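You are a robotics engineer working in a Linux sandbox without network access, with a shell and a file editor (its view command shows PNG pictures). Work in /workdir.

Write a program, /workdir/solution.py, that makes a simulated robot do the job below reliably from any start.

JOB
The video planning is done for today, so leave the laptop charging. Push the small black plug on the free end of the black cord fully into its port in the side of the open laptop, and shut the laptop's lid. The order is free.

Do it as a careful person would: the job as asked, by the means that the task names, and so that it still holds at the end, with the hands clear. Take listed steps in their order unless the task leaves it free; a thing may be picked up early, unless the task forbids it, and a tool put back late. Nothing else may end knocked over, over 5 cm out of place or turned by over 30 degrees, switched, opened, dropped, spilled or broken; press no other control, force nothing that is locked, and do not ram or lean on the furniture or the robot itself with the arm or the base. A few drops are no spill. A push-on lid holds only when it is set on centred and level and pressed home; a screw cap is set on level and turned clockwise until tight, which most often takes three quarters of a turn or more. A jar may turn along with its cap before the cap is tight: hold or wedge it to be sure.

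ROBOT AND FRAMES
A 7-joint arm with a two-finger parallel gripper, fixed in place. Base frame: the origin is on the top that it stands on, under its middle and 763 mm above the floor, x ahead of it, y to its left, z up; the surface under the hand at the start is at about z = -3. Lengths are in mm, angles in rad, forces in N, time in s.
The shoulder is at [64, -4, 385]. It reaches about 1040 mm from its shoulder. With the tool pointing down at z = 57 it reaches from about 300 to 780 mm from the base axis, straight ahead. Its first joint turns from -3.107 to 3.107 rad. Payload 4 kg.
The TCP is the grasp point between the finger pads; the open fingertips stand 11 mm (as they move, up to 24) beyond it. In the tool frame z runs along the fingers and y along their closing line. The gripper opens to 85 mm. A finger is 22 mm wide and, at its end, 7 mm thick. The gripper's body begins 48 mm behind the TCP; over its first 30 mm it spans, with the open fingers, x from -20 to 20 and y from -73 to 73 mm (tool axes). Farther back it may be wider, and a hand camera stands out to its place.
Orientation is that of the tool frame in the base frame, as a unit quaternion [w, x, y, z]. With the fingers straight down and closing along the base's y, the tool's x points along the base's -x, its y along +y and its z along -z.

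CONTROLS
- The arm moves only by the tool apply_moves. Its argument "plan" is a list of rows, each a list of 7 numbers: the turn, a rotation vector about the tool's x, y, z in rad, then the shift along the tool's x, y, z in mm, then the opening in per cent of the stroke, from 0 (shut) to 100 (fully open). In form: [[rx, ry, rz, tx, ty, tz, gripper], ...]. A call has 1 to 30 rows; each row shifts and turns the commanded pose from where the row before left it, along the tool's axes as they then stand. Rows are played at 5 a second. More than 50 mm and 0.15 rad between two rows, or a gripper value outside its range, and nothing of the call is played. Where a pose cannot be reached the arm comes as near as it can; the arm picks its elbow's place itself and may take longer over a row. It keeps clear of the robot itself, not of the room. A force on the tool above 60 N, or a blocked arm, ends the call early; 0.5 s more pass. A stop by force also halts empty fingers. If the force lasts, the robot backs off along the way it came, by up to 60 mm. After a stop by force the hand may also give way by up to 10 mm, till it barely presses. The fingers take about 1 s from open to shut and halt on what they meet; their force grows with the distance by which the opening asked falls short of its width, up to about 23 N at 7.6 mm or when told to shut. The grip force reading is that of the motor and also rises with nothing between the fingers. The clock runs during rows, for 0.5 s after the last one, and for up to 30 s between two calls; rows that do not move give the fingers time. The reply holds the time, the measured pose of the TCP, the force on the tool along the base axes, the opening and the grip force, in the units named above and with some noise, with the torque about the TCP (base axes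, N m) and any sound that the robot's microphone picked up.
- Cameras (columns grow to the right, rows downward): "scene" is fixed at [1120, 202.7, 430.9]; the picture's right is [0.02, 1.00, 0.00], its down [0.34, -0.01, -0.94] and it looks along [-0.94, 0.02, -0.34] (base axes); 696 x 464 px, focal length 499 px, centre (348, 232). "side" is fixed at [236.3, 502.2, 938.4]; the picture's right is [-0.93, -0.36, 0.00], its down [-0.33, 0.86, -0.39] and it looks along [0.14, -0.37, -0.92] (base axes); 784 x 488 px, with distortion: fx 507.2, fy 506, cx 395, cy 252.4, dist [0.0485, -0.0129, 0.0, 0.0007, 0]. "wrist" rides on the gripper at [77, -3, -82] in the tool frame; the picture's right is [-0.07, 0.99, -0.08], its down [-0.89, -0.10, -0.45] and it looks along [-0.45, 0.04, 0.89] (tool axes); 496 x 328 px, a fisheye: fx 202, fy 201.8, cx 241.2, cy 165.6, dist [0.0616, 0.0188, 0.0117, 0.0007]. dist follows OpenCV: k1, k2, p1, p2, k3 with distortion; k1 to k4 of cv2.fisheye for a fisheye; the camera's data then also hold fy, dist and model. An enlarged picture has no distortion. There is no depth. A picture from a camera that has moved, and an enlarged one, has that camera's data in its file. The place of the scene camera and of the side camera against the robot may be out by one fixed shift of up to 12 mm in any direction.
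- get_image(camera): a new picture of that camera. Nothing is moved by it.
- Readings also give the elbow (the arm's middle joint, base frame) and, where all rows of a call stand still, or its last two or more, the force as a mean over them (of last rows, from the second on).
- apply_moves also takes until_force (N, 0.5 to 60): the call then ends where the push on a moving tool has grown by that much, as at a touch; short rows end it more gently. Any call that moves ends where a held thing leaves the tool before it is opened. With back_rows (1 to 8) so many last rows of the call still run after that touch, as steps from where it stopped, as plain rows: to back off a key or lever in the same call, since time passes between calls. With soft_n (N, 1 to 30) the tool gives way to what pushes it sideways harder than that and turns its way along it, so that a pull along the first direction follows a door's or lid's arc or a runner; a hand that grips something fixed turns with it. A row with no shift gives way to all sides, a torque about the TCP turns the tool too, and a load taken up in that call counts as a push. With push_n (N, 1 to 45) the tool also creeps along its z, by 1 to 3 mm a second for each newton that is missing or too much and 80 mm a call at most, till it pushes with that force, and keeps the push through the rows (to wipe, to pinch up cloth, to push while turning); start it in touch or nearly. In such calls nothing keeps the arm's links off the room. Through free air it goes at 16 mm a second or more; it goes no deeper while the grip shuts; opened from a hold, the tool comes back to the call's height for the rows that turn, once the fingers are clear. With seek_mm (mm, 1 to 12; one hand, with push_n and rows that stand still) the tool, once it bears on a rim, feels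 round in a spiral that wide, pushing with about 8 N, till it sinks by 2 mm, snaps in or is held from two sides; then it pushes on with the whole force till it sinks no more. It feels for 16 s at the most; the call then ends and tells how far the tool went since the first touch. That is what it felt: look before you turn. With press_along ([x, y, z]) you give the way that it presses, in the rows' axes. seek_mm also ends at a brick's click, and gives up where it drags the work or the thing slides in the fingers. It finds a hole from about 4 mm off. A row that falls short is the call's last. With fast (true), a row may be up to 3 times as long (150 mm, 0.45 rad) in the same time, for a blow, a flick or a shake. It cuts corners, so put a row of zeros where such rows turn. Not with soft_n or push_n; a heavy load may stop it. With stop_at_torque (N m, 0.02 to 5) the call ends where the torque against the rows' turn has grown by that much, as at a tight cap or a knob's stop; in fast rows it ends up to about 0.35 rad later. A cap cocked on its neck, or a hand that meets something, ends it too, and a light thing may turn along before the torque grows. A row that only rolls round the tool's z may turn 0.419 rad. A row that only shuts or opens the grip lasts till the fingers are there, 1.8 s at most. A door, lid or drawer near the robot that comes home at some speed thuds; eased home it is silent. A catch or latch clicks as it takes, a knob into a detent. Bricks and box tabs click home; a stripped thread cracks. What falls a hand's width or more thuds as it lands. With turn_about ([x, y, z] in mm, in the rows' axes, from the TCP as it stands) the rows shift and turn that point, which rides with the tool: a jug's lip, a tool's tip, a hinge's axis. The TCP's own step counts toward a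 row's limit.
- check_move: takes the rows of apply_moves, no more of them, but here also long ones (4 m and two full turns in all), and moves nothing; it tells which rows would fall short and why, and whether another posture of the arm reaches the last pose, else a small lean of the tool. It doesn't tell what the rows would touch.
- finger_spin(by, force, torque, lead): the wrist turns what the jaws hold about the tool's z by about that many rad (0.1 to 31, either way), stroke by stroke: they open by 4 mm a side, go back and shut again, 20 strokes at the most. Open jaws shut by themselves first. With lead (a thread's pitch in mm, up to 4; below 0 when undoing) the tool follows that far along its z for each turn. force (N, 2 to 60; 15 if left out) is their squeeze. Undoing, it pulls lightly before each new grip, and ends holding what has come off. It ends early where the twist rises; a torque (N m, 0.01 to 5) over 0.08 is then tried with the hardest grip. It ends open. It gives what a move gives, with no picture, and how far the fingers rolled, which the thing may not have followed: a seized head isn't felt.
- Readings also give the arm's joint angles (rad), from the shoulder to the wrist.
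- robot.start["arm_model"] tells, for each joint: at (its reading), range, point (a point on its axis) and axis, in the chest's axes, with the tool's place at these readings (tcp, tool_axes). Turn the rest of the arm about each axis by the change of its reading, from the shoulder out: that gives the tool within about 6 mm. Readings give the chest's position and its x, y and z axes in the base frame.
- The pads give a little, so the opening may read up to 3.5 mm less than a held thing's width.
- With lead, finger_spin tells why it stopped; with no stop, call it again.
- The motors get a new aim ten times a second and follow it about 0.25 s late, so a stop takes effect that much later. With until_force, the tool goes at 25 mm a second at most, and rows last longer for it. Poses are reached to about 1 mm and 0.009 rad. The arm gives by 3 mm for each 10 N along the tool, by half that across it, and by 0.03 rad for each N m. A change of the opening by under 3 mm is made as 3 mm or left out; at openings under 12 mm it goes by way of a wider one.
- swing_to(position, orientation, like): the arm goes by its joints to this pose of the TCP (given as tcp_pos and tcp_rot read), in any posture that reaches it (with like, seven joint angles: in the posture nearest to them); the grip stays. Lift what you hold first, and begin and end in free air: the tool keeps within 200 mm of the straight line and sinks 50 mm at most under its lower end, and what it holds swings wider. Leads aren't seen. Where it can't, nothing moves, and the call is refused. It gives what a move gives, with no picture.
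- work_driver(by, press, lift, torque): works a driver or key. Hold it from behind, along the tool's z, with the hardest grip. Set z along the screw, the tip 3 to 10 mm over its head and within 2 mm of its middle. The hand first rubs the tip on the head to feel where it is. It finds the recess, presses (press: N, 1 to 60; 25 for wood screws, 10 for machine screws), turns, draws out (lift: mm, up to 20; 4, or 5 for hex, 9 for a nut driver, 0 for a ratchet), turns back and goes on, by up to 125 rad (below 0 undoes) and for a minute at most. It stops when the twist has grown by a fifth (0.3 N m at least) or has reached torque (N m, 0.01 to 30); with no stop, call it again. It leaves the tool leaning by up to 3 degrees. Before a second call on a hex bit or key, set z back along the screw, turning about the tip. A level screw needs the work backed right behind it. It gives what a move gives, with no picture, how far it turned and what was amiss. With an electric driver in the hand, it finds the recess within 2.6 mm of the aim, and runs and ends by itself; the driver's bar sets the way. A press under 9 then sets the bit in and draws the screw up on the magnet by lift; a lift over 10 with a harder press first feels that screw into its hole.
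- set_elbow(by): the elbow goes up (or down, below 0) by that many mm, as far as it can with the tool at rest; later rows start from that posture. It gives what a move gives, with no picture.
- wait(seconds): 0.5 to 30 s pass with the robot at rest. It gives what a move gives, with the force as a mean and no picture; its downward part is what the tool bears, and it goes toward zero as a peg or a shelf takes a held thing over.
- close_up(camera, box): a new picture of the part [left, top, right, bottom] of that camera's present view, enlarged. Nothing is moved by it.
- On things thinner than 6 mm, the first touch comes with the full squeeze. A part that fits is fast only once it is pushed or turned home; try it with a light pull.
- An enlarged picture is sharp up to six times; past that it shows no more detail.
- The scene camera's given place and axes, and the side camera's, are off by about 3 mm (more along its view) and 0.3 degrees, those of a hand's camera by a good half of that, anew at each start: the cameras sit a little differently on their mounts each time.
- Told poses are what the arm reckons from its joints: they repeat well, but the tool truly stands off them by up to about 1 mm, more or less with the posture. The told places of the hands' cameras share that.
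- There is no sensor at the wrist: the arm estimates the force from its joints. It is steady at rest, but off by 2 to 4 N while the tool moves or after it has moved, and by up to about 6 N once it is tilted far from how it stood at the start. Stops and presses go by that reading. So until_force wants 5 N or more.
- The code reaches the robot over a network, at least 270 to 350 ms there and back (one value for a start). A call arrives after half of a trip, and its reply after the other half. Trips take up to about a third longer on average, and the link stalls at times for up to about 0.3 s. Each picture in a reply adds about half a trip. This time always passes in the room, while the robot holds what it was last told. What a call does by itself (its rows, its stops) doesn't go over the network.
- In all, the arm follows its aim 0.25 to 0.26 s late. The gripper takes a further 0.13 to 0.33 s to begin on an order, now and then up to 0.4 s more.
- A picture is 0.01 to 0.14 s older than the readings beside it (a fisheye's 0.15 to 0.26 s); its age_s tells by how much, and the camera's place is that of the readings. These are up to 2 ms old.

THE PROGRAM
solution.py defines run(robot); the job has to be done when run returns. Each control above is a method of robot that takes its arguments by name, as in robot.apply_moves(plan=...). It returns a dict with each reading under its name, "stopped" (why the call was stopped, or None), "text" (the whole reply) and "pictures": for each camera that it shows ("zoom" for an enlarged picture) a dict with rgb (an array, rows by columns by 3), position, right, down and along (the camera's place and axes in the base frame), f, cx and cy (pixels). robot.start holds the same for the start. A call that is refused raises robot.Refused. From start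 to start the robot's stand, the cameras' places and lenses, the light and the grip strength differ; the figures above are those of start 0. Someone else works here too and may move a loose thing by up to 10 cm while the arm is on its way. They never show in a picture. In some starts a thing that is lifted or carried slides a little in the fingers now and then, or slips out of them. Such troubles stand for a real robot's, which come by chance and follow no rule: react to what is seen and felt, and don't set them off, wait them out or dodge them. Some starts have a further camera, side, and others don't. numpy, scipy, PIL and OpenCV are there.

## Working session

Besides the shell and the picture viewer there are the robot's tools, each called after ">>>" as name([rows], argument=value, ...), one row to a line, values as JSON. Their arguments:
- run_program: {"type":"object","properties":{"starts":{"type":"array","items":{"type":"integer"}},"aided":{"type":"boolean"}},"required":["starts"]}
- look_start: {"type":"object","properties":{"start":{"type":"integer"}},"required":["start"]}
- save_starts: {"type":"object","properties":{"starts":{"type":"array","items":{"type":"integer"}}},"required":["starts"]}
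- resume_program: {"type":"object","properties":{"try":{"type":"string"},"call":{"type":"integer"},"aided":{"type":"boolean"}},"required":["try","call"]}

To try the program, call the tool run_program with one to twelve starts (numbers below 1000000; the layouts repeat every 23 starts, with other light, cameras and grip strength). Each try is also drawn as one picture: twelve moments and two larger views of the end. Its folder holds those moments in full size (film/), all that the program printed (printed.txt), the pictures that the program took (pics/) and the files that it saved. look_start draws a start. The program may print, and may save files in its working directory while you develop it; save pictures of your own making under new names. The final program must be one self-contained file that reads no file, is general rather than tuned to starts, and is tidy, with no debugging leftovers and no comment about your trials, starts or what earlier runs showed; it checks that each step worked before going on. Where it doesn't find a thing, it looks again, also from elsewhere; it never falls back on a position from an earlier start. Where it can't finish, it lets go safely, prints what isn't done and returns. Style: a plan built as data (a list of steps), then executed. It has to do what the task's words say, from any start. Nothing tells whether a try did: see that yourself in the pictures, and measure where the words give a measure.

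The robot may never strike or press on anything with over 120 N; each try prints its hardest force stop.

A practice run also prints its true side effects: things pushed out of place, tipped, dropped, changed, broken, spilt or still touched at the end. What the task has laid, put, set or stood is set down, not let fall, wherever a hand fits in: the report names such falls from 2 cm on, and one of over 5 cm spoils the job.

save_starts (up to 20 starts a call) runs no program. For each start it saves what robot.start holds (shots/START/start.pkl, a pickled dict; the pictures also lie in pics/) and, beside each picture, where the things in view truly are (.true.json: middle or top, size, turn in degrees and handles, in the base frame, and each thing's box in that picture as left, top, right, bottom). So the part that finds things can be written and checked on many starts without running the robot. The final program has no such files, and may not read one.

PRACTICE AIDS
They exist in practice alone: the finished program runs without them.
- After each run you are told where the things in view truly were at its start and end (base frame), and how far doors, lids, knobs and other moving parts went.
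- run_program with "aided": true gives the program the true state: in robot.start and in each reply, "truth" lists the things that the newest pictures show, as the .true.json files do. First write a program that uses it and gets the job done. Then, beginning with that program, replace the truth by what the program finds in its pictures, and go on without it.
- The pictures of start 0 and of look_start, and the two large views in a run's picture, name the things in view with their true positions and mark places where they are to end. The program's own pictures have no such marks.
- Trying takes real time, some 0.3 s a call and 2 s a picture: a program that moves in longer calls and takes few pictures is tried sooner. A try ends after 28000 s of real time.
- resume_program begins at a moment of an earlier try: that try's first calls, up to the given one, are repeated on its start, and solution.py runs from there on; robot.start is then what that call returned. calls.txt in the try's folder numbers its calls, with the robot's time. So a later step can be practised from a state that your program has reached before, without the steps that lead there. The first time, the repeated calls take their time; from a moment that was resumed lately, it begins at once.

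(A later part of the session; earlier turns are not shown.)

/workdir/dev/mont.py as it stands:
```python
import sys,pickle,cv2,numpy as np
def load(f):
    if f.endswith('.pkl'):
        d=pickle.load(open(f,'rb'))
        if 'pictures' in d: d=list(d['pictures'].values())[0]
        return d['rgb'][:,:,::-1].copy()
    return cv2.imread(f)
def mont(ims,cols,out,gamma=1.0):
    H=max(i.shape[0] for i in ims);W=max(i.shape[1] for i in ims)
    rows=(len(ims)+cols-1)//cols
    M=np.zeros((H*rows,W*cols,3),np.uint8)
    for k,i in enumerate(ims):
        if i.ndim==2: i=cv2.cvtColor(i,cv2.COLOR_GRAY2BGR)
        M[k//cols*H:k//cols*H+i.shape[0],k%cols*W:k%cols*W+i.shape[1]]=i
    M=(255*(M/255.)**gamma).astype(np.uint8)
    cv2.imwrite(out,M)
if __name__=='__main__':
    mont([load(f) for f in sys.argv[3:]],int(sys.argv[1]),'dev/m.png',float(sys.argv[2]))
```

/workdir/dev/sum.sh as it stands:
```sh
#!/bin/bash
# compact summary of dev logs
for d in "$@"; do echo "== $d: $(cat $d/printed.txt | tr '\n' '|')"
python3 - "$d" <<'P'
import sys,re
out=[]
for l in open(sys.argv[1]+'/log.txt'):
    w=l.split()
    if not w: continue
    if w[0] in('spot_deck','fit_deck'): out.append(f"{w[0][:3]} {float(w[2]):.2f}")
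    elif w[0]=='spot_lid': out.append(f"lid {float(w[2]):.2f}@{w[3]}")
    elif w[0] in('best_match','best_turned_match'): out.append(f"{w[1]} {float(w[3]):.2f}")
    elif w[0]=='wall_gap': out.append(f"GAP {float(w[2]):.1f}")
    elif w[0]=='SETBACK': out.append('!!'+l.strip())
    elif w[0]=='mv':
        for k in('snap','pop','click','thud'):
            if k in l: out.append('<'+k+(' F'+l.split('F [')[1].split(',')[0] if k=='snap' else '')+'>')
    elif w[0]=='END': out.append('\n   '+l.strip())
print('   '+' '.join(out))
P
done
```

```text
truly, at the end (base frame, mm): charging plug middle [523.0, 318.0, 0.0], turned 94.0 degrees; laptop lid middle [363.0, 247.0, 9.0], turned to -0.0 degrees (shut 0.0, open 127.0); p key middle [430.0, 305.0, 5.0], slid to -0.0 (shut 0.0, open 1.0); minus key middle [439.0, 324.0, 5.0], slid to -0.0 (shut 0.0, open 1.0); zero key middle [420.0, 323.0, 5.0], slid to -0.0 (shut 0.0, open 1.0); left bracket key middle [449.0, 306.0, 5.0], slid to -0.0 (shut 0.0, open 1.0); o key middle [411.0, 304.0, 5.0], slid to -0.0 (shut 0.0, open 1.0); mute key middle [428.0, 338.0, 5.0], slid to -0.0 (shut 0.0, open 1.0); semicolon key middle [436.0, 287.0, 5.0], slid to -0.0 (shut 0.0, open 1.0); l key middle [417.0, 286.0, 5.0], slid to -0.0 (shut 0.0, open 1.0); equals key middle [458.0, 325.0, 5.0], slid to -0.0 (shut 0.0, open 1.0); nine key middle [401.0, 322.0, 5.0], slid to -0.0 (shut 0.0, open 1.0); volume down key middle [447.0, 339.0, 5.0], slid to -0.0 (shut 0.0, open 1.0); mark key middle [409.0, 336.0, 5.0], slid to -0.0 (shut 0.0, open 1.0); quote key middle [455.0, 288.0, 5.0], slid to -0.0 (shut 0.0, open 1.0); right bracket key middle [468.0, 307.0, 5.0], slid to -0.0 (shut 0.0, open 1.0)
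truly, parts that move: laptop lid turns from 0 (shut) to 127 (open) degrees: 121.3 at the start, -0 to 122.7 on the way, -0 at the end; page back key slides from 0 (shut) to 1 (open) mm: -0 at the start, -0 to -0 on the way, -0 at the end; bright key slides from 0 (shut) to 1 (open) mm: -0 at the start, -0 to -0 on the way, -0 at the end; page forward key slides from 0 (shut) to 1 (open) mm: -0 at the start, -0 to -0 on the way, -0 at the end; three key slides from 0 (shut) to 1 (open) mm: -0 at the start, -0 to -0 on the way, -0 at the end; four key slides from 0 (shut) to 1 (open) mm: -0 at the start, -0 to -0 on the way, -0 at the end; dim key slides from 0 (shut) to 1 (open) mm: -0 at the start, -0 to -0 on the way, -0 at the end; two key slides from 0 (shut) to 1 (open) mm: -0 at the start, -0 to -0 on the way, -0 at the end
The plug is home and the lid is shut.

start 113: the program ran to its end; ended at 121 s after 66 calls; force stops 0; side effects: none; picture: runs/023_start113/film.png
truly, at the start (base frame, mm): charging plug middle [650.0, 268.0, -2.0], turned 62.0 degrees; laptop lid middle [360.0, 394.0, 94.0], turned to 117.6 degrees (shut 0.0, open 127.0); sealed resin bottle middle [606.0, 5.0, 68.0], turned -140.0 degrees; sealed hardener bottle middle [327.0, -17.0, 68.0], turned 125.0 degrees; lid middle [675.0, 107.0, -1.0], turned -19.0 degrees; usb stick middle [611.0, 202.0, -3.0], turned 84.0 degrees; right arrow key middle [493.0, 238.0, 4.0], slid to -0.0 (shut 0.0, open 1.0); down arrow key middle [474.0, 233.0, 4.0], slid to -0.0 (shut 0.0, open 1.0); up arrow key middle [474.0, 242.0, 4.0], slid to -0.0 (shut 0.0, open 1.0); left arrow key middle [455.0, 237.0, 4.0], slid to -0.0 (shut 0.0, open 1.0); felt pen middle [694.0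, 164.0, -2.0], turned -19.0 degrees; delete key middle [436.0, 236.0, 4.0], slid to -0.0 (shut 0.0, open 1.0); right shift key middle [480.0, 256.0, 4.0], slid to -0.0 (shut 0.0, open 1.0); trackpad middle [366.0, 179.0, 3.0], slid to -0.0 (shut 0.0, open 1.0); right alt key middle [415.0, 235.0, 4.0], slid to -0.0 (shut 0.0, open 1.0); slash key middle [450.0, 255.0, 4.0], slid to -0.0 (shut 0.0, open 1.0)
truly, at the end (base frame, mm): charging plug middle [526.0, 300.0, -1.0], turned 92.0 degrees; laptop lid middle [363.0, 236.0, 8.0], turned to -0.0 degrees (shut 0.0, open 127.0); p key middle [432.0, 291.0, 4.0], slid to -0.0 (shut 0.0, open 1.0); left bracket key middle [451.0, 291.0, 4.0], slid to -0.0 (shut 0.0, open 1.0); minus key middle [441.0, 309.0, 4.0], slid to -0.0 (shut 0.0, open 1.0); semicolon key middle [438.0, 272.0, 4.0], slid to -0.0 (shut 0.0, open 1.0); zero key middle [422.0, 309.0, 4.0], slid to -0.0 (shut 0.0, open 1.0); o key middle [413.0, 290.0, 4.0], slid to -0.0 (shut 0.0, open 1.0); equals key middle [460.0, 310.0, 4.0], slid to -0.0 (shut 0.0, open 1.0); quote key middle [457.0, 273.0, 4.0], slid to -0.0 (shut 0.0, open 1.0); l key middle [419.0, 272.0, 4.0], slid to -0.0 (shut 0.0, open 1.0); mute key middle [431.0, 323.0, 4.0], slid to -0.0 (shut 0.0, open 1.0); right bracket key middle [470.0, 292.0, 4.0], slid to -0.0 (shut 0.0, open 1.0); volume down key middle [450.0, 324.0, 4.0], slid to -0.0 (shut 0.0, open 1.0); nine key middle [403.0, 308.0, 4.0], slid to -0.0 (shut 0.0, open 1.0); mark key middle [412.0, 323.0, 4.0], slid to -0.0 (shut 0.0, open 1.0)
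truly, parts that move: laptop lid turns from 0 (shut) to 127 (open) degrees: 117.6 at the start, -0 to 117.7 on the way, -0 at the end; right arrow key slides from 0 (shut) to 1 (open) mm: -0 at the start, -0 to -0 on the way, -0 at the end; down arrow key slides from 0 (shut) to 1 (open) mm: -0 at the start, -0 to -0 on the way, -0 at the end; up arrow key slides from 0 (shut) to 1 (open) mm: -0 at the start, -0 to -0 on the way, -0 at the end; left arrow key slides from 0 (shut) to 1 (open) mm: -0 at the start, -0 to -0 on the way, -0 at the end; delete key slides from 0 (shut) to 1 (open) mm: -0 at the start, -0 to -0 on the way, -0 at the end; right shift key slides from 0 (shut) to 1 (open) mm: -0 at the start, -0 to -0 on the way, -0 at the end; trackpad slides from 0 (shut) to 1 (open) mm: -0 at the start, -0 to -0 on the way, -0 at the end
The plug is home and the lid is shut.

start 114: the program ran to its end; ended at 116 s after 66 calls; force stops 0; side effects: none; picture: runs/023_start114/film.png
truly, at the start (base frame, mm): charging plug middle [677.0, 298.0, 2.0], turned 94.0 degrees; laptop lid middle [393.0, 381.0, 92.0], turned to 123.8 degrees (shut 0.0, open 127.0); right arrow key middle [509.0, 203.0, 9.0], slid to -0.0 (shut 0.0, open 1.0); down arrow key middle [490.0, 200.0, 9.0], slid to -0.0 (shut 0.0, open 1.0); up arrow key middle [490.0, 208.0, 9.0], slid to -0.0 (shut 0.0, open 1.0); right shift key middle [498.0, 222.0, 9.0], slid to -0.0 (shut 0.0, open 1.0); left arrow key middle [471.0, 205.0, 9.0], slid to -0.0 (shut 0.0, open 1.0); enter key middle [504.0, 240.0, 9.0], slid to -0.0 (shut 0.0, open 1.0); slash key middle [467.0, 224.0, 9.0], slid to -0.0 (shut 0.0, open 1.0); delete key middle [452.0, 207.0, 9.0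], slid to -0.0 (shut 0.0, open 1.0); quote key middle [478.0, 242.0, 9.0], slid to -0.0 (shut 0.0, open 1.0); full stop key middle [449.0, 225.0, 9.0], slid to -0.0 (shut 0.0, open 1.0); backslash key middle [513.0, 258.0, 9.0], slid to -0.0 (shut 0.0, open 1.0); sealed hardener bottle middle [458.0, -52.0, 72.0], turned 179.0 degrees; right alt key middle [431.0, 208.0, 9.0], slid to -0.0 (shut 0.0, open 1.0); right bracket key middle [494.0, 259.0, 9.0], slid to -0.0 (shut 0.0, open 1.0)
truly, at the end (base frame, mm): charging plug middle [549.0, 261.0, 4.0], turned 86.0 degrees; laptop lid middle [380.0, 214.0, 13.0], turned to -0.0 degrees (shut 0.0, open 127.0); p key middle [455.0, 262.0, 9.0], slid to -0.0 (shut 0.0, open 1.0); minus key middle [466.0, 279.0, 9.0], slid to -0.0 (shut 0.0, open 1.0); left bracket key middle [474.0, 260.0, 9.0], slid to -0.0 (shut 0.0, open 1.0); zero key middle [447.0, 281.0, 9.0], slid to -0.0 (shut 0.0, open 1.0); o key middle [436.0, 263.0, 9.0], slid to -0.0 (shut 0.0, open 1.0); semicolon key middle [458.0, 243.0, 9.0], slid to -0.0 (shut 0.0, open 1.0); l key middle [439.0, 244.0, 9.0], slid to -0.0 (shut 0.0, open 1.0); mute key middle [457.0, 294.0, 9.0], slid to -0.0 (shut 0.0, open 1.0); quote key middle [477.0, 241.0, 9.0], slid to -0.0 (shut 0.0, open 1.0); equals key middle [485.0, 278.0, 9.0], slid to -0.0 (shut 0.0, open 1.0); nine key middle [428.0, 282.0, 9.0], slid to -0.0 (shut 0.0, open 1.0); volume down key middle [476.0, 293.0, 9.0], slid to -0.0 (shut 0.0, open 1.0); mark key middle [438.0, 295.0, 9.0], slid to -0.0 (shut 0.0, open 1.0); right bracket key middle [493.0, 259.0, 9.0], slid to -0.0 (shut 0.0, open 1.0)
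truly, parts that move: laptop lid turns from 0 (shut) to 127 (open) degrees: 123.8 at the start, -0 to 124.8 on the way, -0 at the end; right arrow key slides from 0 (shut) to 1 (open) mm: -0 at the start, -0 to -0 on the way, -0 at the end; down arrow key slides from 0 (shut) to 1 (open) mm: -0 at the start, -0 to -0 on the way, -0 at the end; up arrow key slides from 0 (shut) to 1 (open) mm: -0 at the start, -0 to -0 on the way, -0 at the end; right shift key slides from 0 (shut) to 1 (open) mm: -0 at the start, -0 to -0 on the way, -0 at the end; left arrow key slides from 0 (shut) to 1 (open) mm: -0 at the start, -0 to -0 on the way, -0 at the end; enter key slides from 0 (shut) to 1 (open) mm: -0 at the start, -0 to -0 on the way, -0 at the end; slash key slides from 0 (shut) to 1 (open) mm: -0 at the start, -0 to -0 on the way, -0 at the end
The plug is home and the lid is shut.

start 117: the program ran to its end; ended at 212 s after 131 calls; force stops 0; side effects: none; picture: runs/023_start117/film.png
truly, at the start (base frame, mm): charging plug middle [575.0, 319.0, -4.0], turned 87.0 degrees; laptop lid middle [308.0, 437.0, 82.0], turned to 127.4 degrees (shut 0.0, open 127.0); u key middle [321.0, 317.0, 3.0], slid to -0.0 (shut 0.0, open 1.0); eight key middle [331.0, 336.0, 3.0], slid to -0.0 (shut 0.0, open 1.0); seven key middle [312.0, 336.0, 3.0], slid to -0.0 (shut 0.0, open 1.0); eject key middle [321.0, 350.0, 3.0], slid to -0.0 (shut 0.0, open 1.0); i key middle [340.0, 317.0, 3.0], slid to -0.0 (shut 0.0, open 1.0); y key middle [302.0, 317.0, 3.0], slid to -0.0 (shut 0.0, open 1.0); play key middle [340.0, 350.0, 3.0], slid to -0.0 (shut 0.0, open 1.0); backup key middle [302.0, 350.0, 3.0], slid to -0.0 (shut 0.0, open 1.0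); nine key middle [350.0, 335.0, 3.0], slid to -0.0 (shut 0.0, open 1.0); six key middle [293.0, 336.0, 3.0], slid to -0.0 (shut 0.0, open 1.0); j key middle [326.0, 299.0, 3.0], slid to -0.0 (shut 0.0, open 1.0); h key middle [307.0, 299.0, 3.0], slid to -0.0 (shut 0.0, open 1.0); k key middle [345.0, 299.0, 3.0], slid to -0.0 (shut 0.0, open 1.0); o key middle [359.0, 317.0, 3.0], slid to -0.0 (shut 0.0, open 1.0)
truly, at the end (base frame, mm): charging plug middle [444.0, 321.0, -2.0], turned 89.0 degrees; laptop lid middle [278.0, 264.0, 7.0], turned to -0.0 degrees (shut 0.0, open 127.0); p key middle [350.0, 316.0, 3.0], slid to -0.0 (shut 0.0, open 1.0); zero key middle [341.0, 335.0, 3.0], slid to -0.0 (shut 0.0, open 1.0); minus key middle [360.0, 334.0, 3.0], slid to -0.0 (shut 0.0, open 1.0); o key middle [331.0, 316.0, 3.0], slid to -0.0 (shut 0.0, open 1.0); mute key middle [351.0, 349.0, 3.0], slid to -0.0 (shut 0.0, open 1.0); left bracket key middle [369.0, 316.0, 3.0], slid to -0.0 (shut 0.0, open 1.0); nine key middle [322.0, 335.0, 3.0], slid to -0.0 (shut 0.0, open 1.0); mark key middle [332.0, 349.0, 3.0], slid to -0.0 (shut 0.0, open 1.0); semicolon key middle [354.0, 298.0, 3.0], slid to -0.0 (shut 0.0, open 1.0); l key middle [335.0, 298.0, 3.0], slid to -0.0 (shut 0.0, open 1.0); volume down key middle [370.0, 348.0, 3.0], slid to -0.0 (shut 0.0, open 1.0); equals key middle [379.0, 334.0, 3.0], slid to -0.0 (shut 0.0, open 1.0); i key middle [312.0, 317.0, 3.0], slid to -0.0 (shut 0.0, open 1.0); quote key middle [373.0, 297.0, 3.0], slid to -0.0 (shut 0.0, open 1.0)
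truly, parts that move: laptop lid turns from 0 (shut) to 127 (open) degrees: 127.4 at the start, -0 to 127.4 on the way, -0 at the end; u key slides from 0 (shut) to 1 (open) mm: -0 at the start, -0 to -0 on the way, -0 at the end; eight key slides from 0 (shut) to 1 (open) mm: -0 at the start, -0 to -0 on the way, -0 at the end; seven key slides from 0 (shut) to 1 (open) mm: -0 at the start, -0 to -0 on the way, -0 at the end; eject key slides from 0 (shut) to 1 (open) mm: -0 at the start, -0 to -0 on the way, -0 at the end; i key slides from 0 (shut) to 1 (open) mm: -0 at the start, -0 to -0 on the way, -0 at the end; y key slides from 0 (shut) to 1 (open) mm: -0 at the start, -0 to -0 on the way, -0 at the end; play key slides from 0 (shut) to 1 (open) mm: -0 at the start, -0 to -0 on the way, -0 at the end
push_plug_home: the pin didn't enter the port
bring_plug_to_port: the port isn't where it was
The plug is home and the lid is shut.

start 119: the program ran to its end; ended at 113 s after 66 calls; force stops 0; side effects: none; picture: runs/023_start119/film.png
truly, at the start (base frame, mm): charging plug middle [547.0, 329.0, 3.0], turned 70.0 degrees; laptop lid middle [302.0, 426.0, 89.0], turned to 127.4 degrees (shut 0.0, open 127.0); right arrow key middle [438.0, 257.0, 9.0], slid to -0.0 (shut 0.0, open 1.0); right shift key middle [426.0, 275.0, 9.0], slid to -0.0 (shut 0.0, open 1.0); enter key middle [430.0, 294.0, 9.0], slid to -0.0 (shut 0.0, open 1.0); up arrow key middle [419.0, 261.0, 9.0], slid to -0.0 (shut 0.0, open 1.0); down arrow key middle [420.0, 252.0, 9.0], slid to -0.0 (shut 0.0, open 1.0); backslash key middle [436.0, 313.0, 9.0], slid to -0.0 (shut 0.0, open 1.0); right bracket key middle [417.0, 312.0, 9.0], slid to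 -0.0 (shut 0.0, open 1.0); quote key middle [404.0, 292.0, 9.0], slid to -0.0 (shut 0.0, open 1.0); left arrow key middle [401.0, 255.0, 9.0], slid to -0.0 (shut 0.0, open 1.0); backspace key middle [430.0, 331.0, 9.0], slid to -0.0 (shut 0.0, open 1.0); slash key middle [395.0, 274.0, 9.0], slid to -0.0 (shut 0.0, open 1.0); power key middle [434.0, 345.0, 9.0], slid to -0.0 (shut 0.0, open 1.0); left bracket key middle [398.0, 311.0, 9.0], slid to -0.0 (shut 0.0, open 1.0); equals key middle [406.0, 330.0, 9.0], slid to -0.0 (shut 0.0, open 1.0)
truly, at the end (base frame, mm): charging plug middle [469.0, 320.0, 4.0], turned 92.0 degrees; laptop lid middle [307.0, 253.0, 14.0], turned to -0.0 degrees (shut 0.0, open 127.0); p key middle [376.0, 309.0, 9.0], slid to -0.0 (shut 0.0, open 1.0); minus key middle [385.0, 328.0, 9.0], slid to -0.0 (shut 0.0, open 1.0); left bracket key middle [395.0, 310.0, 9.0], slid to -0.0 (shut 0.0, open 1.0); zero key middle [366.0, 327.0, 9.0], slid to -0.0 (shut 0.0, open 1.0); o key middle [357.0, 308.0, 9.0], slid to -0.0 (shut 0.0, open 1.0); semicolon key middle [381.0, 291.0, 9.0], slid to -0.0 (shut 0.0, open 1.0); mute key middle [375.0, 342.0, 9.0], slid to -0.0 (shut 0.0, open 1.0); equals key middle [404.0, 329.0, 9.0], slid to -0.0 (shut 0.0, open 1.0); volume down key middle [393.0, 343.0, 9.0], slid to -0.0 (shut 0.0, open 1.0); l key middle [362.0, 290.0, 9.0], slid to -0.0 (shut 0.0, open 1.0); quote key middle [400.0, 292.0, 9.0], slid to -0.0 (shut 0.0, open 1.0); nine key middle [347.0, 326.0, 9.0], slid to -0.0 (shut 0.0, open 1.0); mark key middle [356.0, 341.0, 9.0], slid to -0.0 (shut 0.0, open 1.0); right bracket key middle [414.0, 311.0, 9.0], slid to -0.0 (shut 0.0, open 1.0)
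truly, parts that move: laptop lid turns from 0 (shut) to 127 (open) degrees: 127.4 at the start, -0 to 127.4 on the way, -0 at the end; right arrow key slides from 0 (shut) to 1 (open) mm: -0 at the start, -0 to -0 on the way, -0 at the end; right shift key slides from 0 (shut) to 1 (open) mm: -0 at the start, -0 to -0 on the way, -0 at the end; enter key slides from 0 (shut) to 1 (open) mm: -0 at the start, -0 to -0 on the way, -0 at the end; up arrow key slides from 0 (shut) to 1 (open) mm: -0 at the start, -0 to -0 on the way, -0 at the end; down arrow key slides from 0 (shut) to 1 (open) mm: -0 at the start, -0 to -0 on the way, -0 at the end; backslash key slides from 0 (shut) to 1 (open) mm: -0 at the start, -0 to -0 on the way, -0 at the end; right bracket key slides from 0 (shut) to 1 (open) mm: -0 at the start, -0 to -0 on the way, -0 at the end
The plug is home and the lid is shut.

start 120: the program ran to its end; ended at 187 s after 111 calls; force stops 0; side effects: none; picture: runs/023_start120/film.png
truly, at the start (base frame, mm): charging plug middle [618.0, 283.0, 2.0], turned 133.0 degrees; laptop lid middle [348.0, 407.0, 93.0], turned to 123.4 degrees (shut 0.0, open 127.0); page back key middle [282.0, 330.0, 9.0], slid to -0.0 (shut 0.0, open 1.0); bright key middle [263.0, 331.0, 9.0], slid to -0.0 (shut 0.0, open 1.0); page forward key middle [301.0, 328.0, 9.0], slid to -0.0 (shut 0.0, open 1.0); dim key middle [244.0, 332.0, 9.0], slid to -0.0 (shut 0.0, open 1.0); save key middle [320.0, 327.0, 9.0], slid to -0.0 (shut 0.0, open 1.0); three key middle [272.0, 316.0, 9.0], slid to -0.0 (shut 0.0, open 1.0); backup key middle [339.0, 326.0, 9.0], slid to -0.0 (shut 0.0, open 1.0); four key middle [291.0, 315.0, 9.0], slid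 to -0.0 (shut 0.0, open 1.0); escape key middle [221.0, 333.0, 9.0], slid to -0.0 (shut 0.0, open 1.0); two key middle [253.0, 317.0, 9.0], slid to -0.0 (shut 0.0, open 1.0); five key middle [310.0, 314.0, 9.0], slid to -0.0 (shut 0.0, open 1.0); one key middle [234.0, 318.0, 9.0], slid to -0.0 (shut 0.0, open 1.0); six key middle [329.0, 313.0, 9.0], slid to -0.0 (shut 0.0, open 1.0); eject key middle [358.0, 325.0, 9.0], slid to -0.0 (shut 0.0, open 1.0)
truly, at the end (base frame, mm): charging plug middle [503.0, 291.0, 4.0], turned 86.0 degrees; laptop lid middle [335.0, 240.0, 13.0], turned to -0.0 degrees (shut 0.0, open 127.0); p key middle [409.0, 290.0, 9.0], slid to -0.0 (shut 0.0, open 1.0); minus key middle [420.0, 308.0, 9.0], slid to -0.0 (shut 0.0, open 1.0); zero key middle [401.0, 309.0, 9.0], slid to -0.0 (shut 0.0, open 1.0); left bracket key middle [428.0, 289.0, 9.0], slid to -0.0 (shut 0.0, open 1.0); mute key middle [411.0, 322.0, 9.0], slid to -0.0 (shut 0.0, open 1.0); o key middle [390.0, 291.0, 9.0], slid to -0.0 (shut 0.0, open 1.0); equals key middle [439.0, 307.0, 9.0], slid to -0.0 (shut 0.0, open 1.0); semicolon key middle [413.0, 271.0, 9.0], slid to -0.0 (shut 0.0, open 1.0); volume down key middle [430.0, 321.0, 9.0], slid to -0.0 (shut 0.0, open 1.0); mark key middle [392.0, 323.0, 9.0], slid to -0.0 (shut 0.0, open 1.0); l key middle [394.0, 272.0, 9.0], slid to -0.0 (shut 0.0, open 1.0); nine key middle [382.0, 310.0, 9.0], slid to -0.0 (shut 0.0, open 1.0); quote key middle [432.0, 270.0, 9.0], slid to -0.0 (shut 0.0, open 1.0); right bracket key middle [447.0, 288.0, 9.0], slid to -0.0 (shut 0.0, open 1.0)
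truly, parts that move: laptop lid turns from 0 (shut) to 127 (open) degrees: 123.4 at the start, -0 to 124.7 on the way, -0 at the end; page back key slides from 0 (shut) to 1 (open) mm: -0 at the start, -0 to -0 on the way, -0 at the end; bright key slides from 0 (shut) to 1 (open) mm: -0 at the start, -0 to -0 on the way, -0 at the end; page forward key slides from 0 (shut) to 1 (open) mm: -0 at the start, -0 to -0 on the way, -0 at the end; dim key slides from 0 (shut) to 1 (open) mm: -0 at the start, -0 to -0 on the way, -0 at the end; save key slides from 0 (shut) to 1 (open) mm: -0 at the start, -0 to -0 on the way, -0 at the end; three key slides from 0 (shut) to 1 (open) mm: -0 at the start, -0 to -0 on the way, -0 at the end; backup key slides from 0 (shut) to 1 (open) mm: -0 at the start, -0 to -0 on the way, -0 at the end
bring_plug_to_port: the plug has slid in the fingers
The plug is home and the lid is shut.

start 121: the program ran to its end; ended at 116 s after 66 calls; force stops 0; side effects: none; picture: runs/023_start121/film.png
truly, at the start (base frame, mm): charging plug middle [593.0, 323.0, 3.0], turned 101.0 degrees; laptop lid middle [330.0, 412.0, 89.0], turned to 127.4 degrees (shut 0.0, open 127.0); sealed hardener bottle middle [470.0, -40.0, 73.0], turned -176.0 degrees; usb stick middle [558.0, 154.0, 2.0], turned 19.0 degrees; right arrow key middle [463.0, 240.0, 9.0], slid to -0.0 (shut 0.0, open 1.0); down arrow key middle [444.0, 235.0, 9.0], slid to -0.0 (shut 0.0, open 1.0); up arrow key middle [444.0, 244.0, 9.0], slid to -0.0 (shut 0.0, open 1.0); left arrow key middle [425.0, 239.0, 9.0], slid to -0.0 (shut 0.0, open 1.0); lid middle [670.0, 62.0, 4.0], turned -1.0 degrees; right shift key middle [451.0, 258.0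, 9.0], slid to -0.0 (shut 0.0, open 1.0); delete key middle [406.0, 239.0, 9.0], slid to -0.0 (shut 0.0, open 1.0); felt pen middle [672.0, 122.0, 3.0], turned -1.0 degrees; slash key middle [420.0, 257.0, 9.0], slid to -0.0 (shut 0.0, open 1.0); right alt key middle [385.0, 238.0, 9.0], slid to -0.0 (shut 0.0, open 1.0); trackpad middle [336.0, 182.0, 8.0], slid to -0.0 (shut 0.0, open 1.0); enter key middle [455.0, 277.0, 9.0], slid to -0.0 (shut 0.0, open 1.0)
truly, at the end (base frame, mm): charging plug middle [498.0, 303.0, 4.0], turned 91.0 degrees; laptop lid middle [335.0, 239.0, 13.0], turned to -0.0 degrees (shut 0.0, open 127.0); zero key middle [395.0, 313.0, 9.0], slid to -0.0 (shut 0.0, open 1.0); minus key middle [414.0, 313.0, 9.0], slid to -0.0 (shut 0.0, open 1.0); p key middle [405.0, 294.0, 9.0], slid to -0.0 (shut 0.0, open 1.0); mute key middle [404.0, 327.0, 9.0], slid to -0.0 (shut 0.0, open 1.0); o key middle [386.0, 294.0, 9.0], slid to -0.0 (shut 0.0, open 1.0); mark key middle [385.0, 326.0, 9.0], slid to -0.0 (shut 0.0, open 1.0); left bracket key middle [424.0, 295.0, 9.0], slid to -0.0 (shut 0.0, open 1.0); nine key middle [376.0, 312.0, 9.0], slid to -0.0 (shut 0.0, open 1.0); volume down key middle [423.0, 327.0, 9.0], slid to -0.0 (shut 0.0, open 1.0); equals key middle [433.0, 314.0, 9.0], slid to -0.0 (shut 0.0, open 1.0); semicolon key middle [410.0, 276.0, 9.0], slid to -0.0 (shut 0.0, open 1.0); l key middle [391.0, 276.0, 9.0], slid to -0.0 (shut 0.0, open 1.0); i key middle [367.0, 293.0, 9.0], slid to -0.0 (shut 0.0, open 1.0); play key middle [366.0, 326.0, 9.0], slid to -0.0 (shut 0.0, open 1.0)
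truly, parts that move: laptop lid turns from 0 (shut) to 127 (open) degrees: 127.4 at the start, -0 to 127.4 on the way, -0 at the end; right arrow key slides from 0 (shut) to 1 (open) mm: -0 at the start, -0 to -0 on the way, -0 at the end; down arrow key slides from 0 (shut) to 1 (open) mm: -0 at the start, -0 to -0 on the way, -0 at the end; up arrow key slides from 0 (shut) to 1 (open) mm: -0 at the start, -0 to -0 on the way, -0 at the end; left arrow key slides from 0 (shut) to 1 (open) mm: -0 at the start, -0 to -0 on the way, -0 at the end; right shift key slides from 0 (shut) to 1 (open) mm: -0 at the start, -0 to -0 on the way, -0 at the end; delete key slides from 0 (shut) to 1 (open) mm: -0 at the start, -0 to -0 on the way, -0 at the end; slash key slides from 0 (shut) to 1 (open) mm: -0 at the start, -0 to -0 on the way, -0 at the end
The plug is home and the lid is shut.

start 122: the program ran to its end; ended at 148 s after 84 calls; force stops 0; side effects: none; picture: runs/023_start122/film.png
truly, at the start (base frame, mm): charging plug middle [611.0, 203.0, 3.0], turned 71.0 degrees; laptop lid middle [368.0, 386.0, 89.0], turned to 127.4 degrees (shut 0.0, open 127.0); enter key middle [481.0, 241.0, 10.0], slid to -0.0 (shut 0.0, open 1.0); right shift key middle [475.0, 223.0, 10.0], slid to -0.0 (shut 0.0, open 1.0); backslash key middle [489.0, 259.0, 10.0], slid to -0.0 (shut 0.0, open 1.0); right bracket key middle [470.0, 260.0, 10.0], slid to -0.0 (shut 0.0, open 1.0); right arrow key middle [486.0, 204.0, 10.0], slid to -0.0 (shut 0.0, open 1.0); quote key middle [455.0, 243.0, 10.0], slid to -0.0 (shut 0.0, open 1.0); up arrow key middle [467.0, 209.0, 10.0], slid to -0.0 (shut 0.0, open 1.0); backspace key middle [485.0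, 278.0, 10.0], slid to -0.0 (shut 0.0, open 1.0); down arrow key middle [467.0, 200.0, 10.0], slid to -0.0 (shut 0.0, open 1.0); left bracket key middle [451.0, 261.0, 10.0], slid to -0.0 (shut 0.0, open 1.0); slash key middle [444.0, 225.0, 10.0], slid to -0.0 (shut 0.0, open 1.0); equals key middle [462.0, 279.0, 10.0], slid to -0.0 (shut 0.0, open 1.0); left arrow key middle [448.0, 206.0, 10.0], slid to -0.0 (shut 0.0, open 1.0); semicolon key middle [436.0, 244.0, 10.0], slid to -0.0 (shut 0.0, open 1.0)
truly, at the end (base frame, mm): charging plug middle [506.0, 268.0, 5.0], turned 87.0 degrees; laptop lid middle [340.0, 214.0, 14.0], turned to -0.0 degrees (shut 0.0, open 127.0); left bracket key middle [432.0, 264.0, 10.0], slid to -0.0 (shut 0.0, open 1.0); minus key middle [423.0, 283.0, 10.0], slid to -0.0 (shut 0.0, open 1.0); p key middle [413.0, 265.0, 10.0], slid to -0.0 (shut 0.0, open 1.0); equals key middle [442.0, 282.0, 10.0], slid to -0.0 (shut 0.0, open 1.0); semicolon key middle [417.0, 246.0, 10.0], slid to -0.0 (shut 0.0, open 1.0); zero key middle [404.0, 284.0, 10.0], slid to -0.0 (shut 0.0, open 1.0); right bracket key middle [451.0, 264.0, 10.0], slid to -0.0 (shut 0.0, open 1.0); quote key middle [436.0, 246.0, 10.0], slid to -0.0 (shut 0.0, open 1.0); volume down key middle [433.0, 297.0, 10.0], slid to -0.0 (shut 0.0, open 1.0); mute key middle [414.0, 297.0, 10.0], slid to -0.0 (shut 0.0, open 1.0); o key middle [394.0, 265.0, 10.0], slid to -0.0 (shut 0.0, open 1.0); l key middle [398.0, 247.0, 10.0], slid to -0.0 (shut 0.0, open 1.0); volume up key middle [452.0, 296.0, 10.0], slid to -0.0 (shut 0.0, open 1.0); mark key middle [395.0, 298.0, 10.0], slid to -0.0 (shut 0.0, open 1.0)
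truly, parts that move: laptop lid turns from 0 (shut) to 127 (open) degrees: 127.4 at the start, -0 to 127.4 on the way, -0 at the end; enter key slides from 0 (shut) to 1 (open) mm: -0 at the start, -0 to -0 on the way, -0 at the end; right shift key slides from 0 (shut) to 1 (open) mm: -0 at the start, -0 to -0 on the way, -0 at the end; backslash key slides from 0 (shut) to 1 (open) mm: -0 at the start, -0 to -0 on the way, -0 at the end; right bracket key slides from 0 (shut) to 1 (open) mm: -0 at the start, -0 to -0 on the way, -0 at the end; right arrow key slides from 0 (shut) to 1 (open) mm: -0 at the start, -0 to -0 on the way, -0 at the end; quote key slides from 0 (shut) to 1 (open) mm: -0 at the start, -0 to -0 on the way, -0 at the end; up arrow key slides from 0 (shut) to 1 (open) mm: -0 at the start, -0 to -0 on the way, -0 at the end
The plug is home and the lid is shut.

start 123: the program ran to its end; ended at 122 s after 66 calls; force stops 0; side effects: none; picture: runs/023_start123/film.png
truly, at the start (base frame, mm): charging plug middle [569.0, 383.0, -1.0], turned 147.0 degrees; laptop lid middle [274.0, 455.0, 85.0], turned to 127.4 degrees (shut 0.0, open 127.0); down arrow key middle [394.0, 282.0, 5.0], slid to -0.0 (shut 0.0, open 1.0); pen pot middle [598.0, 160.0, 43.0], turned -77.0 degrees; right arrow key middle [413.0, 287.0, 5.0], slid to -0.0 (shut 0.0, open 1.0); up arrow key middle [393.0, 291.0, 5.0], slid to -0.0 (shut 0.0, open 1.0); left arrow key middle [375.0, 285.0, 5.0], slid to -0.0 (shut 0.0, open 1.0); delete key middle [356.0, 284.0, 5.0], slid to -0.0 (shut 0.0, open 1.0); right shift key middle [400.0, 305.0, 5.0], slid to -0.0 (shut 0.0, open 1.0); slash key middle [369.0, 303.0, 5.0], slid to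 -0.0 (shut 0.0, open 1.0); right alt key middle [334.0, 283.0, 5.0], slid to -0.0 (shut 0.0, open 1.0); usb stick middle [512.0, 239.0, -2.0], turned 35.0 degrees; full stop key middle [350.0, 302.0, 5.0], slid to -0.0 (shut 0.0, open 1.0); enter key middle [403.0, 324.0, 5.0], slid to -0.0 (shut 0.0, open 1.0); trackpad middle [288.0, 225.0, 4.0], slid to -0.0 (shut 0.0, open 1.0); quote key middle [377.0, 322.0, 5.0], slid to -0.0 (shut 0.0, open 1.0)
truly, at the end (base frame, mm): charging plug middle [445.0, 351.0, 0.0], turned 94.0 degrees; laptop lid middle [284.0, 282.0, 10.0], turned to -0.0 degrees (shut 0.0, open 127.0); minus key middle [361.0, 358.0, 5.0], slid to -0.0 (shut 0.0, open 1.0); p key middle [352.0, 339.0, 5.0], slid to -0.0 (shut 0.0, open 1.0); zero key middle [342.0, 357.0, 5.0], slid to -0.0 (shut 0.0, open 1.0); left bracket key middle [371.0, 340.0, 5.0], slid to -0.0 (shut 0.0, open 1.0); mute key middle [350.0, 372.0, 5.0], slid to -0.0 (shut 0.0, open 1.0); o key middle [333.0, 338.0, 5.0], slid to -0.0 (shut 0.0, open 1.0); equals key middle [380.0, 359.0, 5.0], slid to -0.0 (shut 0.0, open 1.0); volume down key middle [369.0, 373.0, 5.0], slid to -0.0 (shut 0.0, open 1.0); semicolon key middle [358.0, 321.0, 5.0], slid to -0.0 (shut 0.0, open 1.0); mark key middle [331.0, 370.0, 5.0], slid to -0.0 (shut 0.0, open 1.0); nine key middle [323.0, 356.0, 5.0], slid to -0.0 (shut 0.0, open 1.0); l key middle [339.0, 320.0, 5.0], slid to -0.0 (shut 0.0, open 1.0); quote key middle [377.0, 322.0, 5.0], slid to -0.0 (shut 0.0, open 1.0); right bracket key middle [390.0, 341.0, 5.0], slid to -0.0 (shut 0.0, open 1.0)
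truly, parts that move: laptop lid turns from 0 (shut) to 127 (open) degrees: 127.4 at the start, -0 to 127.4 on the way, -0 at the end; down arrow key slides from 0 (shut) to 1 (open) mm: -0 at the start, -0 to -0 on the way, -0 at the end; right arrow key slides from 0 (shut) to 1 (open) mm: -0 at the start, -0 to -0 on the way, -0 at the end; up arrow key slides from 0 (shut) to 1 (open) mm: -0 at the start, -0 to -0 on the way, -0 at the end; left arrow key slides from 0 (shut) to 1 (open) mm: -0 at the start, -0 to -0 on the way, -0 at the end; delete key slides from 0 (shut) to 1 (open) mm: -0 at the start, -0 to -0 on the way, -0 at the end; right shift key slides from 0 (shut) to 1 (open) mm: -0 at the start, -0 to -0 on the way, -0 at the end; slash key slides from 0 (shut) to 1 (open) mm: -0 at the start, -0 to -0 on the way, -0 at the end
The plug is home and the lid is shut.
```

```bash
cd /workdir; dev/sum.sh runs/023_* | grep -v END
```

```text
== runs/023_start109: The plug is home and the lid is shut.|
   spo 0.98 fit 1.00 PORT 0.96 PLUG 0.98 PLUG 0.98 PIN 0.85 PORT 0.99 PIN 0.97 PORT 0.93 PIN 0.98 <snap F6.6> GAP -0.2 BODY 0.99 GAP 0.5 spo 0.98 fit 1.00 lid 0.83@2.177 <click> BODY 0.98 GAP 1.0 
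== runs/023_start110: The plug is home and the lid is shut.|
   spo 0.97 fit 1.00 PORT 0.96 PLUG 0.95 PLUG 0.96 PIN 0.87 PORT 0.97 PIN 0.95 PORT 0.96 PIN 0.95 <snap F6.5> GAP -0.7 BODY 0.97 GAP 0.5 spo 0.97 fit 1.00 lid 0.80@2.238 <click> BODY 0.96 GAP 0.7 
== runs/023_start111: The plug is home and the lid is shut.|
   spo 1.00 fit 1.00 PORT 0.95 PLUG 0.80 PLUG 0.97 PIN 0.71 PORT 0.95 PIN 0.96 PORT 0.97 PIN 0.98 <snap F9.8> GAP -0.8 BODY 0.97 GAP 0.6 spo 0.99 fit 1.00 lid 0.83@2.243 <click> BODY 0.96 GAP 0.9 
== runs/023_start112: The plug is home and the lid is shut.|
   spo 0.96 fit 1.00 PORT 0.97 PLUG 0.96 PLUG 0.98 PIN 0.93 PORT 0.96 PIN 0.96 PORT 0.98 PIN 0.98 <snap F6.9> GAP -0.7 BODY 0.99 GAP 0.6 spo 0.95 fit 1.00 lid 0.86@2.138 <click> BODY 0.98 GAP 0.8 
== runs/023_start113: The plug is home and the lid is shut.|
   spo 1.00 fit 1.00 PORT 0.96 PLUG 0.92 PLUG 0.98 PIN 0.97 PORT 0.95 PIN 0.97 PORT 0.93 PIN 0.98 <snap F10.0> GAP -0.2 BODY 0.98 GAP 0.4 spo 1.00 fit 1.00 lid 0.81@2.068 <click> BODY 0.98 GAP 0.6 
== runs/023_start114: The plug is home and the lid is shut.|
   spo 1.00 fit 1.00 PORT 0.96 PLUG 0.97 PLUG 0.98 PIN 0.93 PORT 0.98 PIN 0.96 PORT 0.87 PIN 0.97 <snap F9.0> GAP -0.9 BODY 0.98 GAP 0.8 spo 1.00 fit 1.00 lid 0.77@2.177 <click> BODY 0.97 GAP 1.0 
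== runs/023_start117: push_plug_home: the pin didn't enter the port|bring_plug_to_port: the port isn't where it was|The plug is home and the lid is shut.|
   spo 1.00 fit 1.00 PORT 0.97 PLUG 0.94 PLUG 0.98 PIN 0.97 PORT 0.98 PIN 0.98 PORT 0.94 PIN 0.99 GAP 9.3 !!SETBACK Setback("the pin didn't enter the port") spo 1.00 fit 1.00 PORT 0.95 PLUG 0.95 PLUG 0.98 PIN 0.97 PORT 0.98 PIN 0.98 PORT 0.78 !!SETBACK Setback("the port isn't where it was") spo 1.00 fit 1.00 PORT 0.96 PLUG 0.96 PLUG 0.98 PIN 0.96 PORT 0.98 PIN 0.98 PORT 0.83 PIN 0.99 GAP 0.9 <snap F1.3> GAP -1.1 BODY 0.98 GAP 0.6 spo 0.99 fit 1.00 lid 0.81@2.247 <click> BODY 0.98 GAP 0.9 
== runs/023_start119: The plug is home and the lid is shut.|
   spo 1.00 fit 1.00 PORT 0.96 PLUG 0.97 PLUG 0.97 PIN 0.96 PORT 0.97 PIN 0.96 PORT 0.89 PIN 0.98 <snap F6.7> GAP -0.5 BODY 0.98 GAP 0.6 spo 1.00 fit 1.00 lid 0.85@2.238 <click> BODY 0.98 GAP 0.7 
== runs/023_start120: bring_plug_to_port: the plug has slid in the fingers|The plug is home and the lid is shut.|
   spo 0.96 fit 1.00 PORT 0.96 PLUG 0.90 PLUG 0.96 PIN 0.46 PORT 0.98 PIN 0.94 !!SETBACK Setback('the plug has slid in the fingers') spo 0.99 fit 1.00 PORT 0.97 PLUG 0.97 PLUG 0.97 PIN 0.91 PORT 0.98 PIN 0.95 PORT 0.87 PIN 0.97 <snap F10.0> GAP -0.2 BODY 0.98 GAP 0.8 spo 0.97 fit 1.00 lid 0.85@2.173 <click> BODY 0.97 GAP 1.1 BODY 0.97 GAP 1.1 BODY 0.97 GAP 1.0 
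== runs/023_start121: The plug is home and the lid is shut.|
   spo 0.89 fit 1.00 PORT 0.97 PLUG 0.96 PLUG 0.96 PIN 0.92 PORT 0.96 PIN 0.96 PORT 0.97 PIN 0.97 <snap F9.4> GAP -0.5 BODY 0.98 GAP 0.4 spo 0.89 fit 1.00 lid 0.84@2.247 <click> BODY 0.98 GAP 0.6 
== runs/023_start122: The plug is home and the lid is shut.|
   spo 0.92 fit 1.00 PORT 0.97 PLUG 0.86 PLUG 0.97 PIN 0.96 PORT 0.98 PIN 0.96 PORT 0.99 PIN 0.96 <snap F4.5> GAP -0.9 BODY 0.98 GAP 0.8 spo 0.93 fit 1.00 lid 0.81@2.221 <click> BODY 0.97 GAP 1.1 BODY 0.97 GAP 1.1 BODY 0.97 GAP 0.9 
== runs/023_start123: The plug is home and the lid is shut.|
   spo 1.00 fit 1.00 PORT 0.94 PLUG 0.98 PLUG 0.98 PIN 0.72 PORT 0.97 PIN 0.98 PORT 0.87 PIN 0.98 <snap F8.4> GAP -0.5 BODY 0.98 GAP 0.6 spo 1.00 fit 1.00 lid 0.85@2.234 <click> BODY 0.98 GAP 0.8 
```

```bash
cd /workdir && grep -n -v -E "^(find_|    spot|    fit)" runs/023_start117/log.txt | sed -n '7,38p;52,70p;84,112p' | cut -c1-130; python3 dev/mont.py 4 0.6 runs/023_start117/v{8,9,10,11,20,29,30,31}.pkl
```

```text
11:    best_match PORT v5 0.966 [458.81 322.58  -2.5 ] [ 0.05  4.6  -0.6 ]
13:      mv [528.8, 317.3, 290.3] F [-0.5, -0.2, -0.3] w 85.2  
14:      mv [508.2, 302.8, 290.3] F [-0.2, 1.2, -0.5] w 85.2  
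15:    best_turned_match PLUG v6 0.938 [575.37 319.08  -0.  ] -0.087 [-13.88  18.08   0.  ]
16:      mv [494.0, 320.8, 289.8] F [-0.3, 0.1, 0.0] w 85.2  
17:    best_turned_match PLUG v7 0.983 [575.37 319.28  -0.  ] -0.026 [0.01 0.2  0.  ]
18:pick_up_plug t 26.7 
19:      mv [580.0, 318.9, 36.0] F [0.2, 1.6, -0.1] w 27.6  
20:      mv [580.7, 319.4, 14.6] F [-1.3, 0.9, 1.0] w 27.6  stopped in row 14: the force on the tool changed by as much as was ask
21:      mv [580.6, 319.3, 17.0] F [1.1, 0.3, 0.2] w 27.6  
22:      mv [580.6, 319.3, 16.9] F [1.2, 0.3, 0.2] w 11.1  
23:    best_match PIN v8 0.969 [551.4 320.6  -4. ] [-0.98  0.73  0.  ]
24:bring_plug_to_port t 37.5 
25:      mv [580.7, 318.6, 33.5] F [0.5, 1.2, -1.5] w 11.1  
26:      mv [526.8, 321.2, 34.6] F [-0.8, -1.8, 0.1] w 11.1  
27:    best_match PORT v9 0.980 [459.49 322.35  -2.3 ] [-0.  -0.2 -0.4]
28:    best_match PIN v9 0.982 [497.68 321.64  13.7 ] [ 0.1 -0.4  0. ]
29:      mv [497.8, 321.2, 19.3] F [-1.4, 1.3, -2.3] w 10.8  
30:    best_match PORT v10 0.938 [459.96 321.94  -1.7 ] [-0.  -0.4  0.2]
31:    best_match PIN v10 0.986 [468.52 321.64  -1.66] [-0.2  0.   0. ]
32:      mv [492.5, 321.6, 19.0] F [-0.4, 0.3, -0.7] w 10.8  
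33:push_plug_home t 45.2 
34:      mv [474.0, 320.8, 19.4] F [4.7, -0.1, -0.7] w 10.8  
35:    wall_gap v11 9.300 
36:      mv [499.0, 320.3, 19.2] F [0.9, -1.2, -1.0] w 10.8  
37:  SETBACK Setback("the pin didn't enter the port")
38:      mv [499.5, 321.2, 16.7] F [2.5, -1.3, 0.0] w 10.8  
39:      mv [499.5, 321.2, 16.6] F [2.5, -1.4, 0.1] w 27.6  
40:      mv [499.0, 320.7, 290.7] F [1.0, 0.4, 0.8] w 27.6  
42:      mv [499.1, 320.8, 290.4] F [1.0, 0.5, 0.7] w 84.9  
43:      mv [399.7, 250.3, 370.3] F [0.5, 0.6, -0.2] w 84.9  
45:      mv [303.4, 267.5, 330.3] F [1.7, 0.7, 0.6] w 84.9  
62:      mv [498.7, 321.5, 16.8] F [0.6, -0.6, -1.1] w 11.1  
63:    best_match PIN v18 0.968 [468.67 321.57  -5.24] [-1.91  0.58  0.  ]
64:bring_plug_to_port t 85.0 
65:      mv [498.4, 321.3, 33.7] F [0.7, 0.7, -0.1] w 11.1  
66:      mv [513.0, 320.3, 34.2] F [-1.9, 0.5, 0.3] w 11.1  
67:    best_match PORT v19 0.980 [445.12 322.48  -2.74] [0.01 0.4  0.4 ]
68:    best_match PIN v19 0.983 [482.89 321.17  12.15] [-0.1  0.2  0. ]
69:      mv [483.9, 320.8, 18.4] F [-0.2, -0.1, -0.9] w 10.8  
70:    best_match PORT v20 0.777 [444.62 321.89  -3.14] [-0.01 -0.6   0.  ]
71:      mv [498.2, 321.5, 33.5] F [0.5, -0.7, 0.7] w 10.8  
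72:  SETBACK Setback("the port isn't where it was")
73:      mv [498.7, 321.8, 16.8] F [0.7, 1.4, 1.6] w 10.8  
74:      mv [498.6, 321.7, 16.8] F [-0.1, 1.4, 1.9] w 27.6  
75:      mv [497.8, 321.7, 290.1] F [-0.6, 1.8, 1.6] w 27.6  
77:      mv [498.0, 321.8, 289.3] F [-0.6, 2.0, 1.5] w 85.2  
78:      mv [399.9, 249.9, 370.7] F [-0.2, -0.3, -0.8] w 85.2  
80:      mv [303.0, 267.5, 330.1] F [-0.1, -1.0, -0.3] w 85.2  
81:      mv [483.5, 261.2, 329.4] F [0.0, -0.5, 1.2] w 85.2  
84:      mv [525.2, 315.7, 289.4] F [-0.9, -1.9, -0.3] w 85.2  
99:bring_plug_to_port t 131.5 
100:      mv [500.1, 320.6, 33.4] F [-0.7, 1.2, 0.9] w 11.1  
101:      mv [512.9, 320.1, 33.3] F [0.1, -0.9, 0.5] w 11.1  
102:    best_match PORT v28 0.981 [445.07 322.43  -2.76] [ 0.01  0.4  -0.4 ]
103:    best_match PIN v28 0.982 [482.64 321.22  12.14] [-0.19  0.3   0.  ]
104:      mv [484.7, 321.0, 19.1] F [-0.4, 0.6, -0.3] w 10.8  
105:    best_match PORT v29 0.834 [445.54 322.01  -2.36] [-0.01 -0.4   0.  ]
106:    best_match PIN v29 0.988 [454.34 321.86  -2.06] [-0.11 -0.3   0.  ]
107:      mv [479.8, 321.1, 19.0] F [0.5, 0.6, -0.9] w 10.8  
108:push_plug_home t 138.9 
109:      mv [458.4, 320.9, 18.1] F [2.2, -1.0, -3.3] w 10.8  
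110:    wall_gap v30 0.900 
111:      mv [449.3, 321.5, 18.2] F [1.3, -0.5, -3.3] w 10.8 snap 
112:    wall_gap v31 -1.100 
113:      mv [449.3, 321.4, 18.2] F [0.3, 0.0, -3.3] w 10.8  
114:      mv [449.2, 321.3, 19.1] F [-0.2, 0.3, -0.8] w 27.6  
115:make_sure_of_plug t 145.5 
116:      mv [448.8, 321.6, 290.4] F [-0.6, 0.5, -0.9] w 27.6  
117:      mv [347.5, 324.6, 289.4] F [0.1, -0.1, 0.0] w 27.6  
118:    best_turned_match BODY v32 0.980 [443.77 321.65   1.64] -0.025 [ 1.79 -0.44  0.  ]
119:    wall_gap v32 0.600 
121:      mv [347.8, 324.8, 290.0] F [-0.4, -0.2, 0.4] w 85.2  
122:      mv [400.0, 249.9, 370.1] F [0.0, 1.4, 0.9] w 85.2  
124:      mv [291.5, 267.8, 330.2] F [0.1, -0.4, 0.6] w 85.2  
125:      mv [470.9, 261.8, 330.2] F [-1.1, 0.2, -0.6] w 85.2  
127:measure_lid t 159.4 
128:      mv [302.4, 221.6, 350.3] F [-1.6, 0.0, 2.9] w 85.2  
129:      mv [311.6, 441.0, 350.1] F [-0.8, -0.5, 0.3] w 85.2  
131:bring_lid_upright t 165.1 
```

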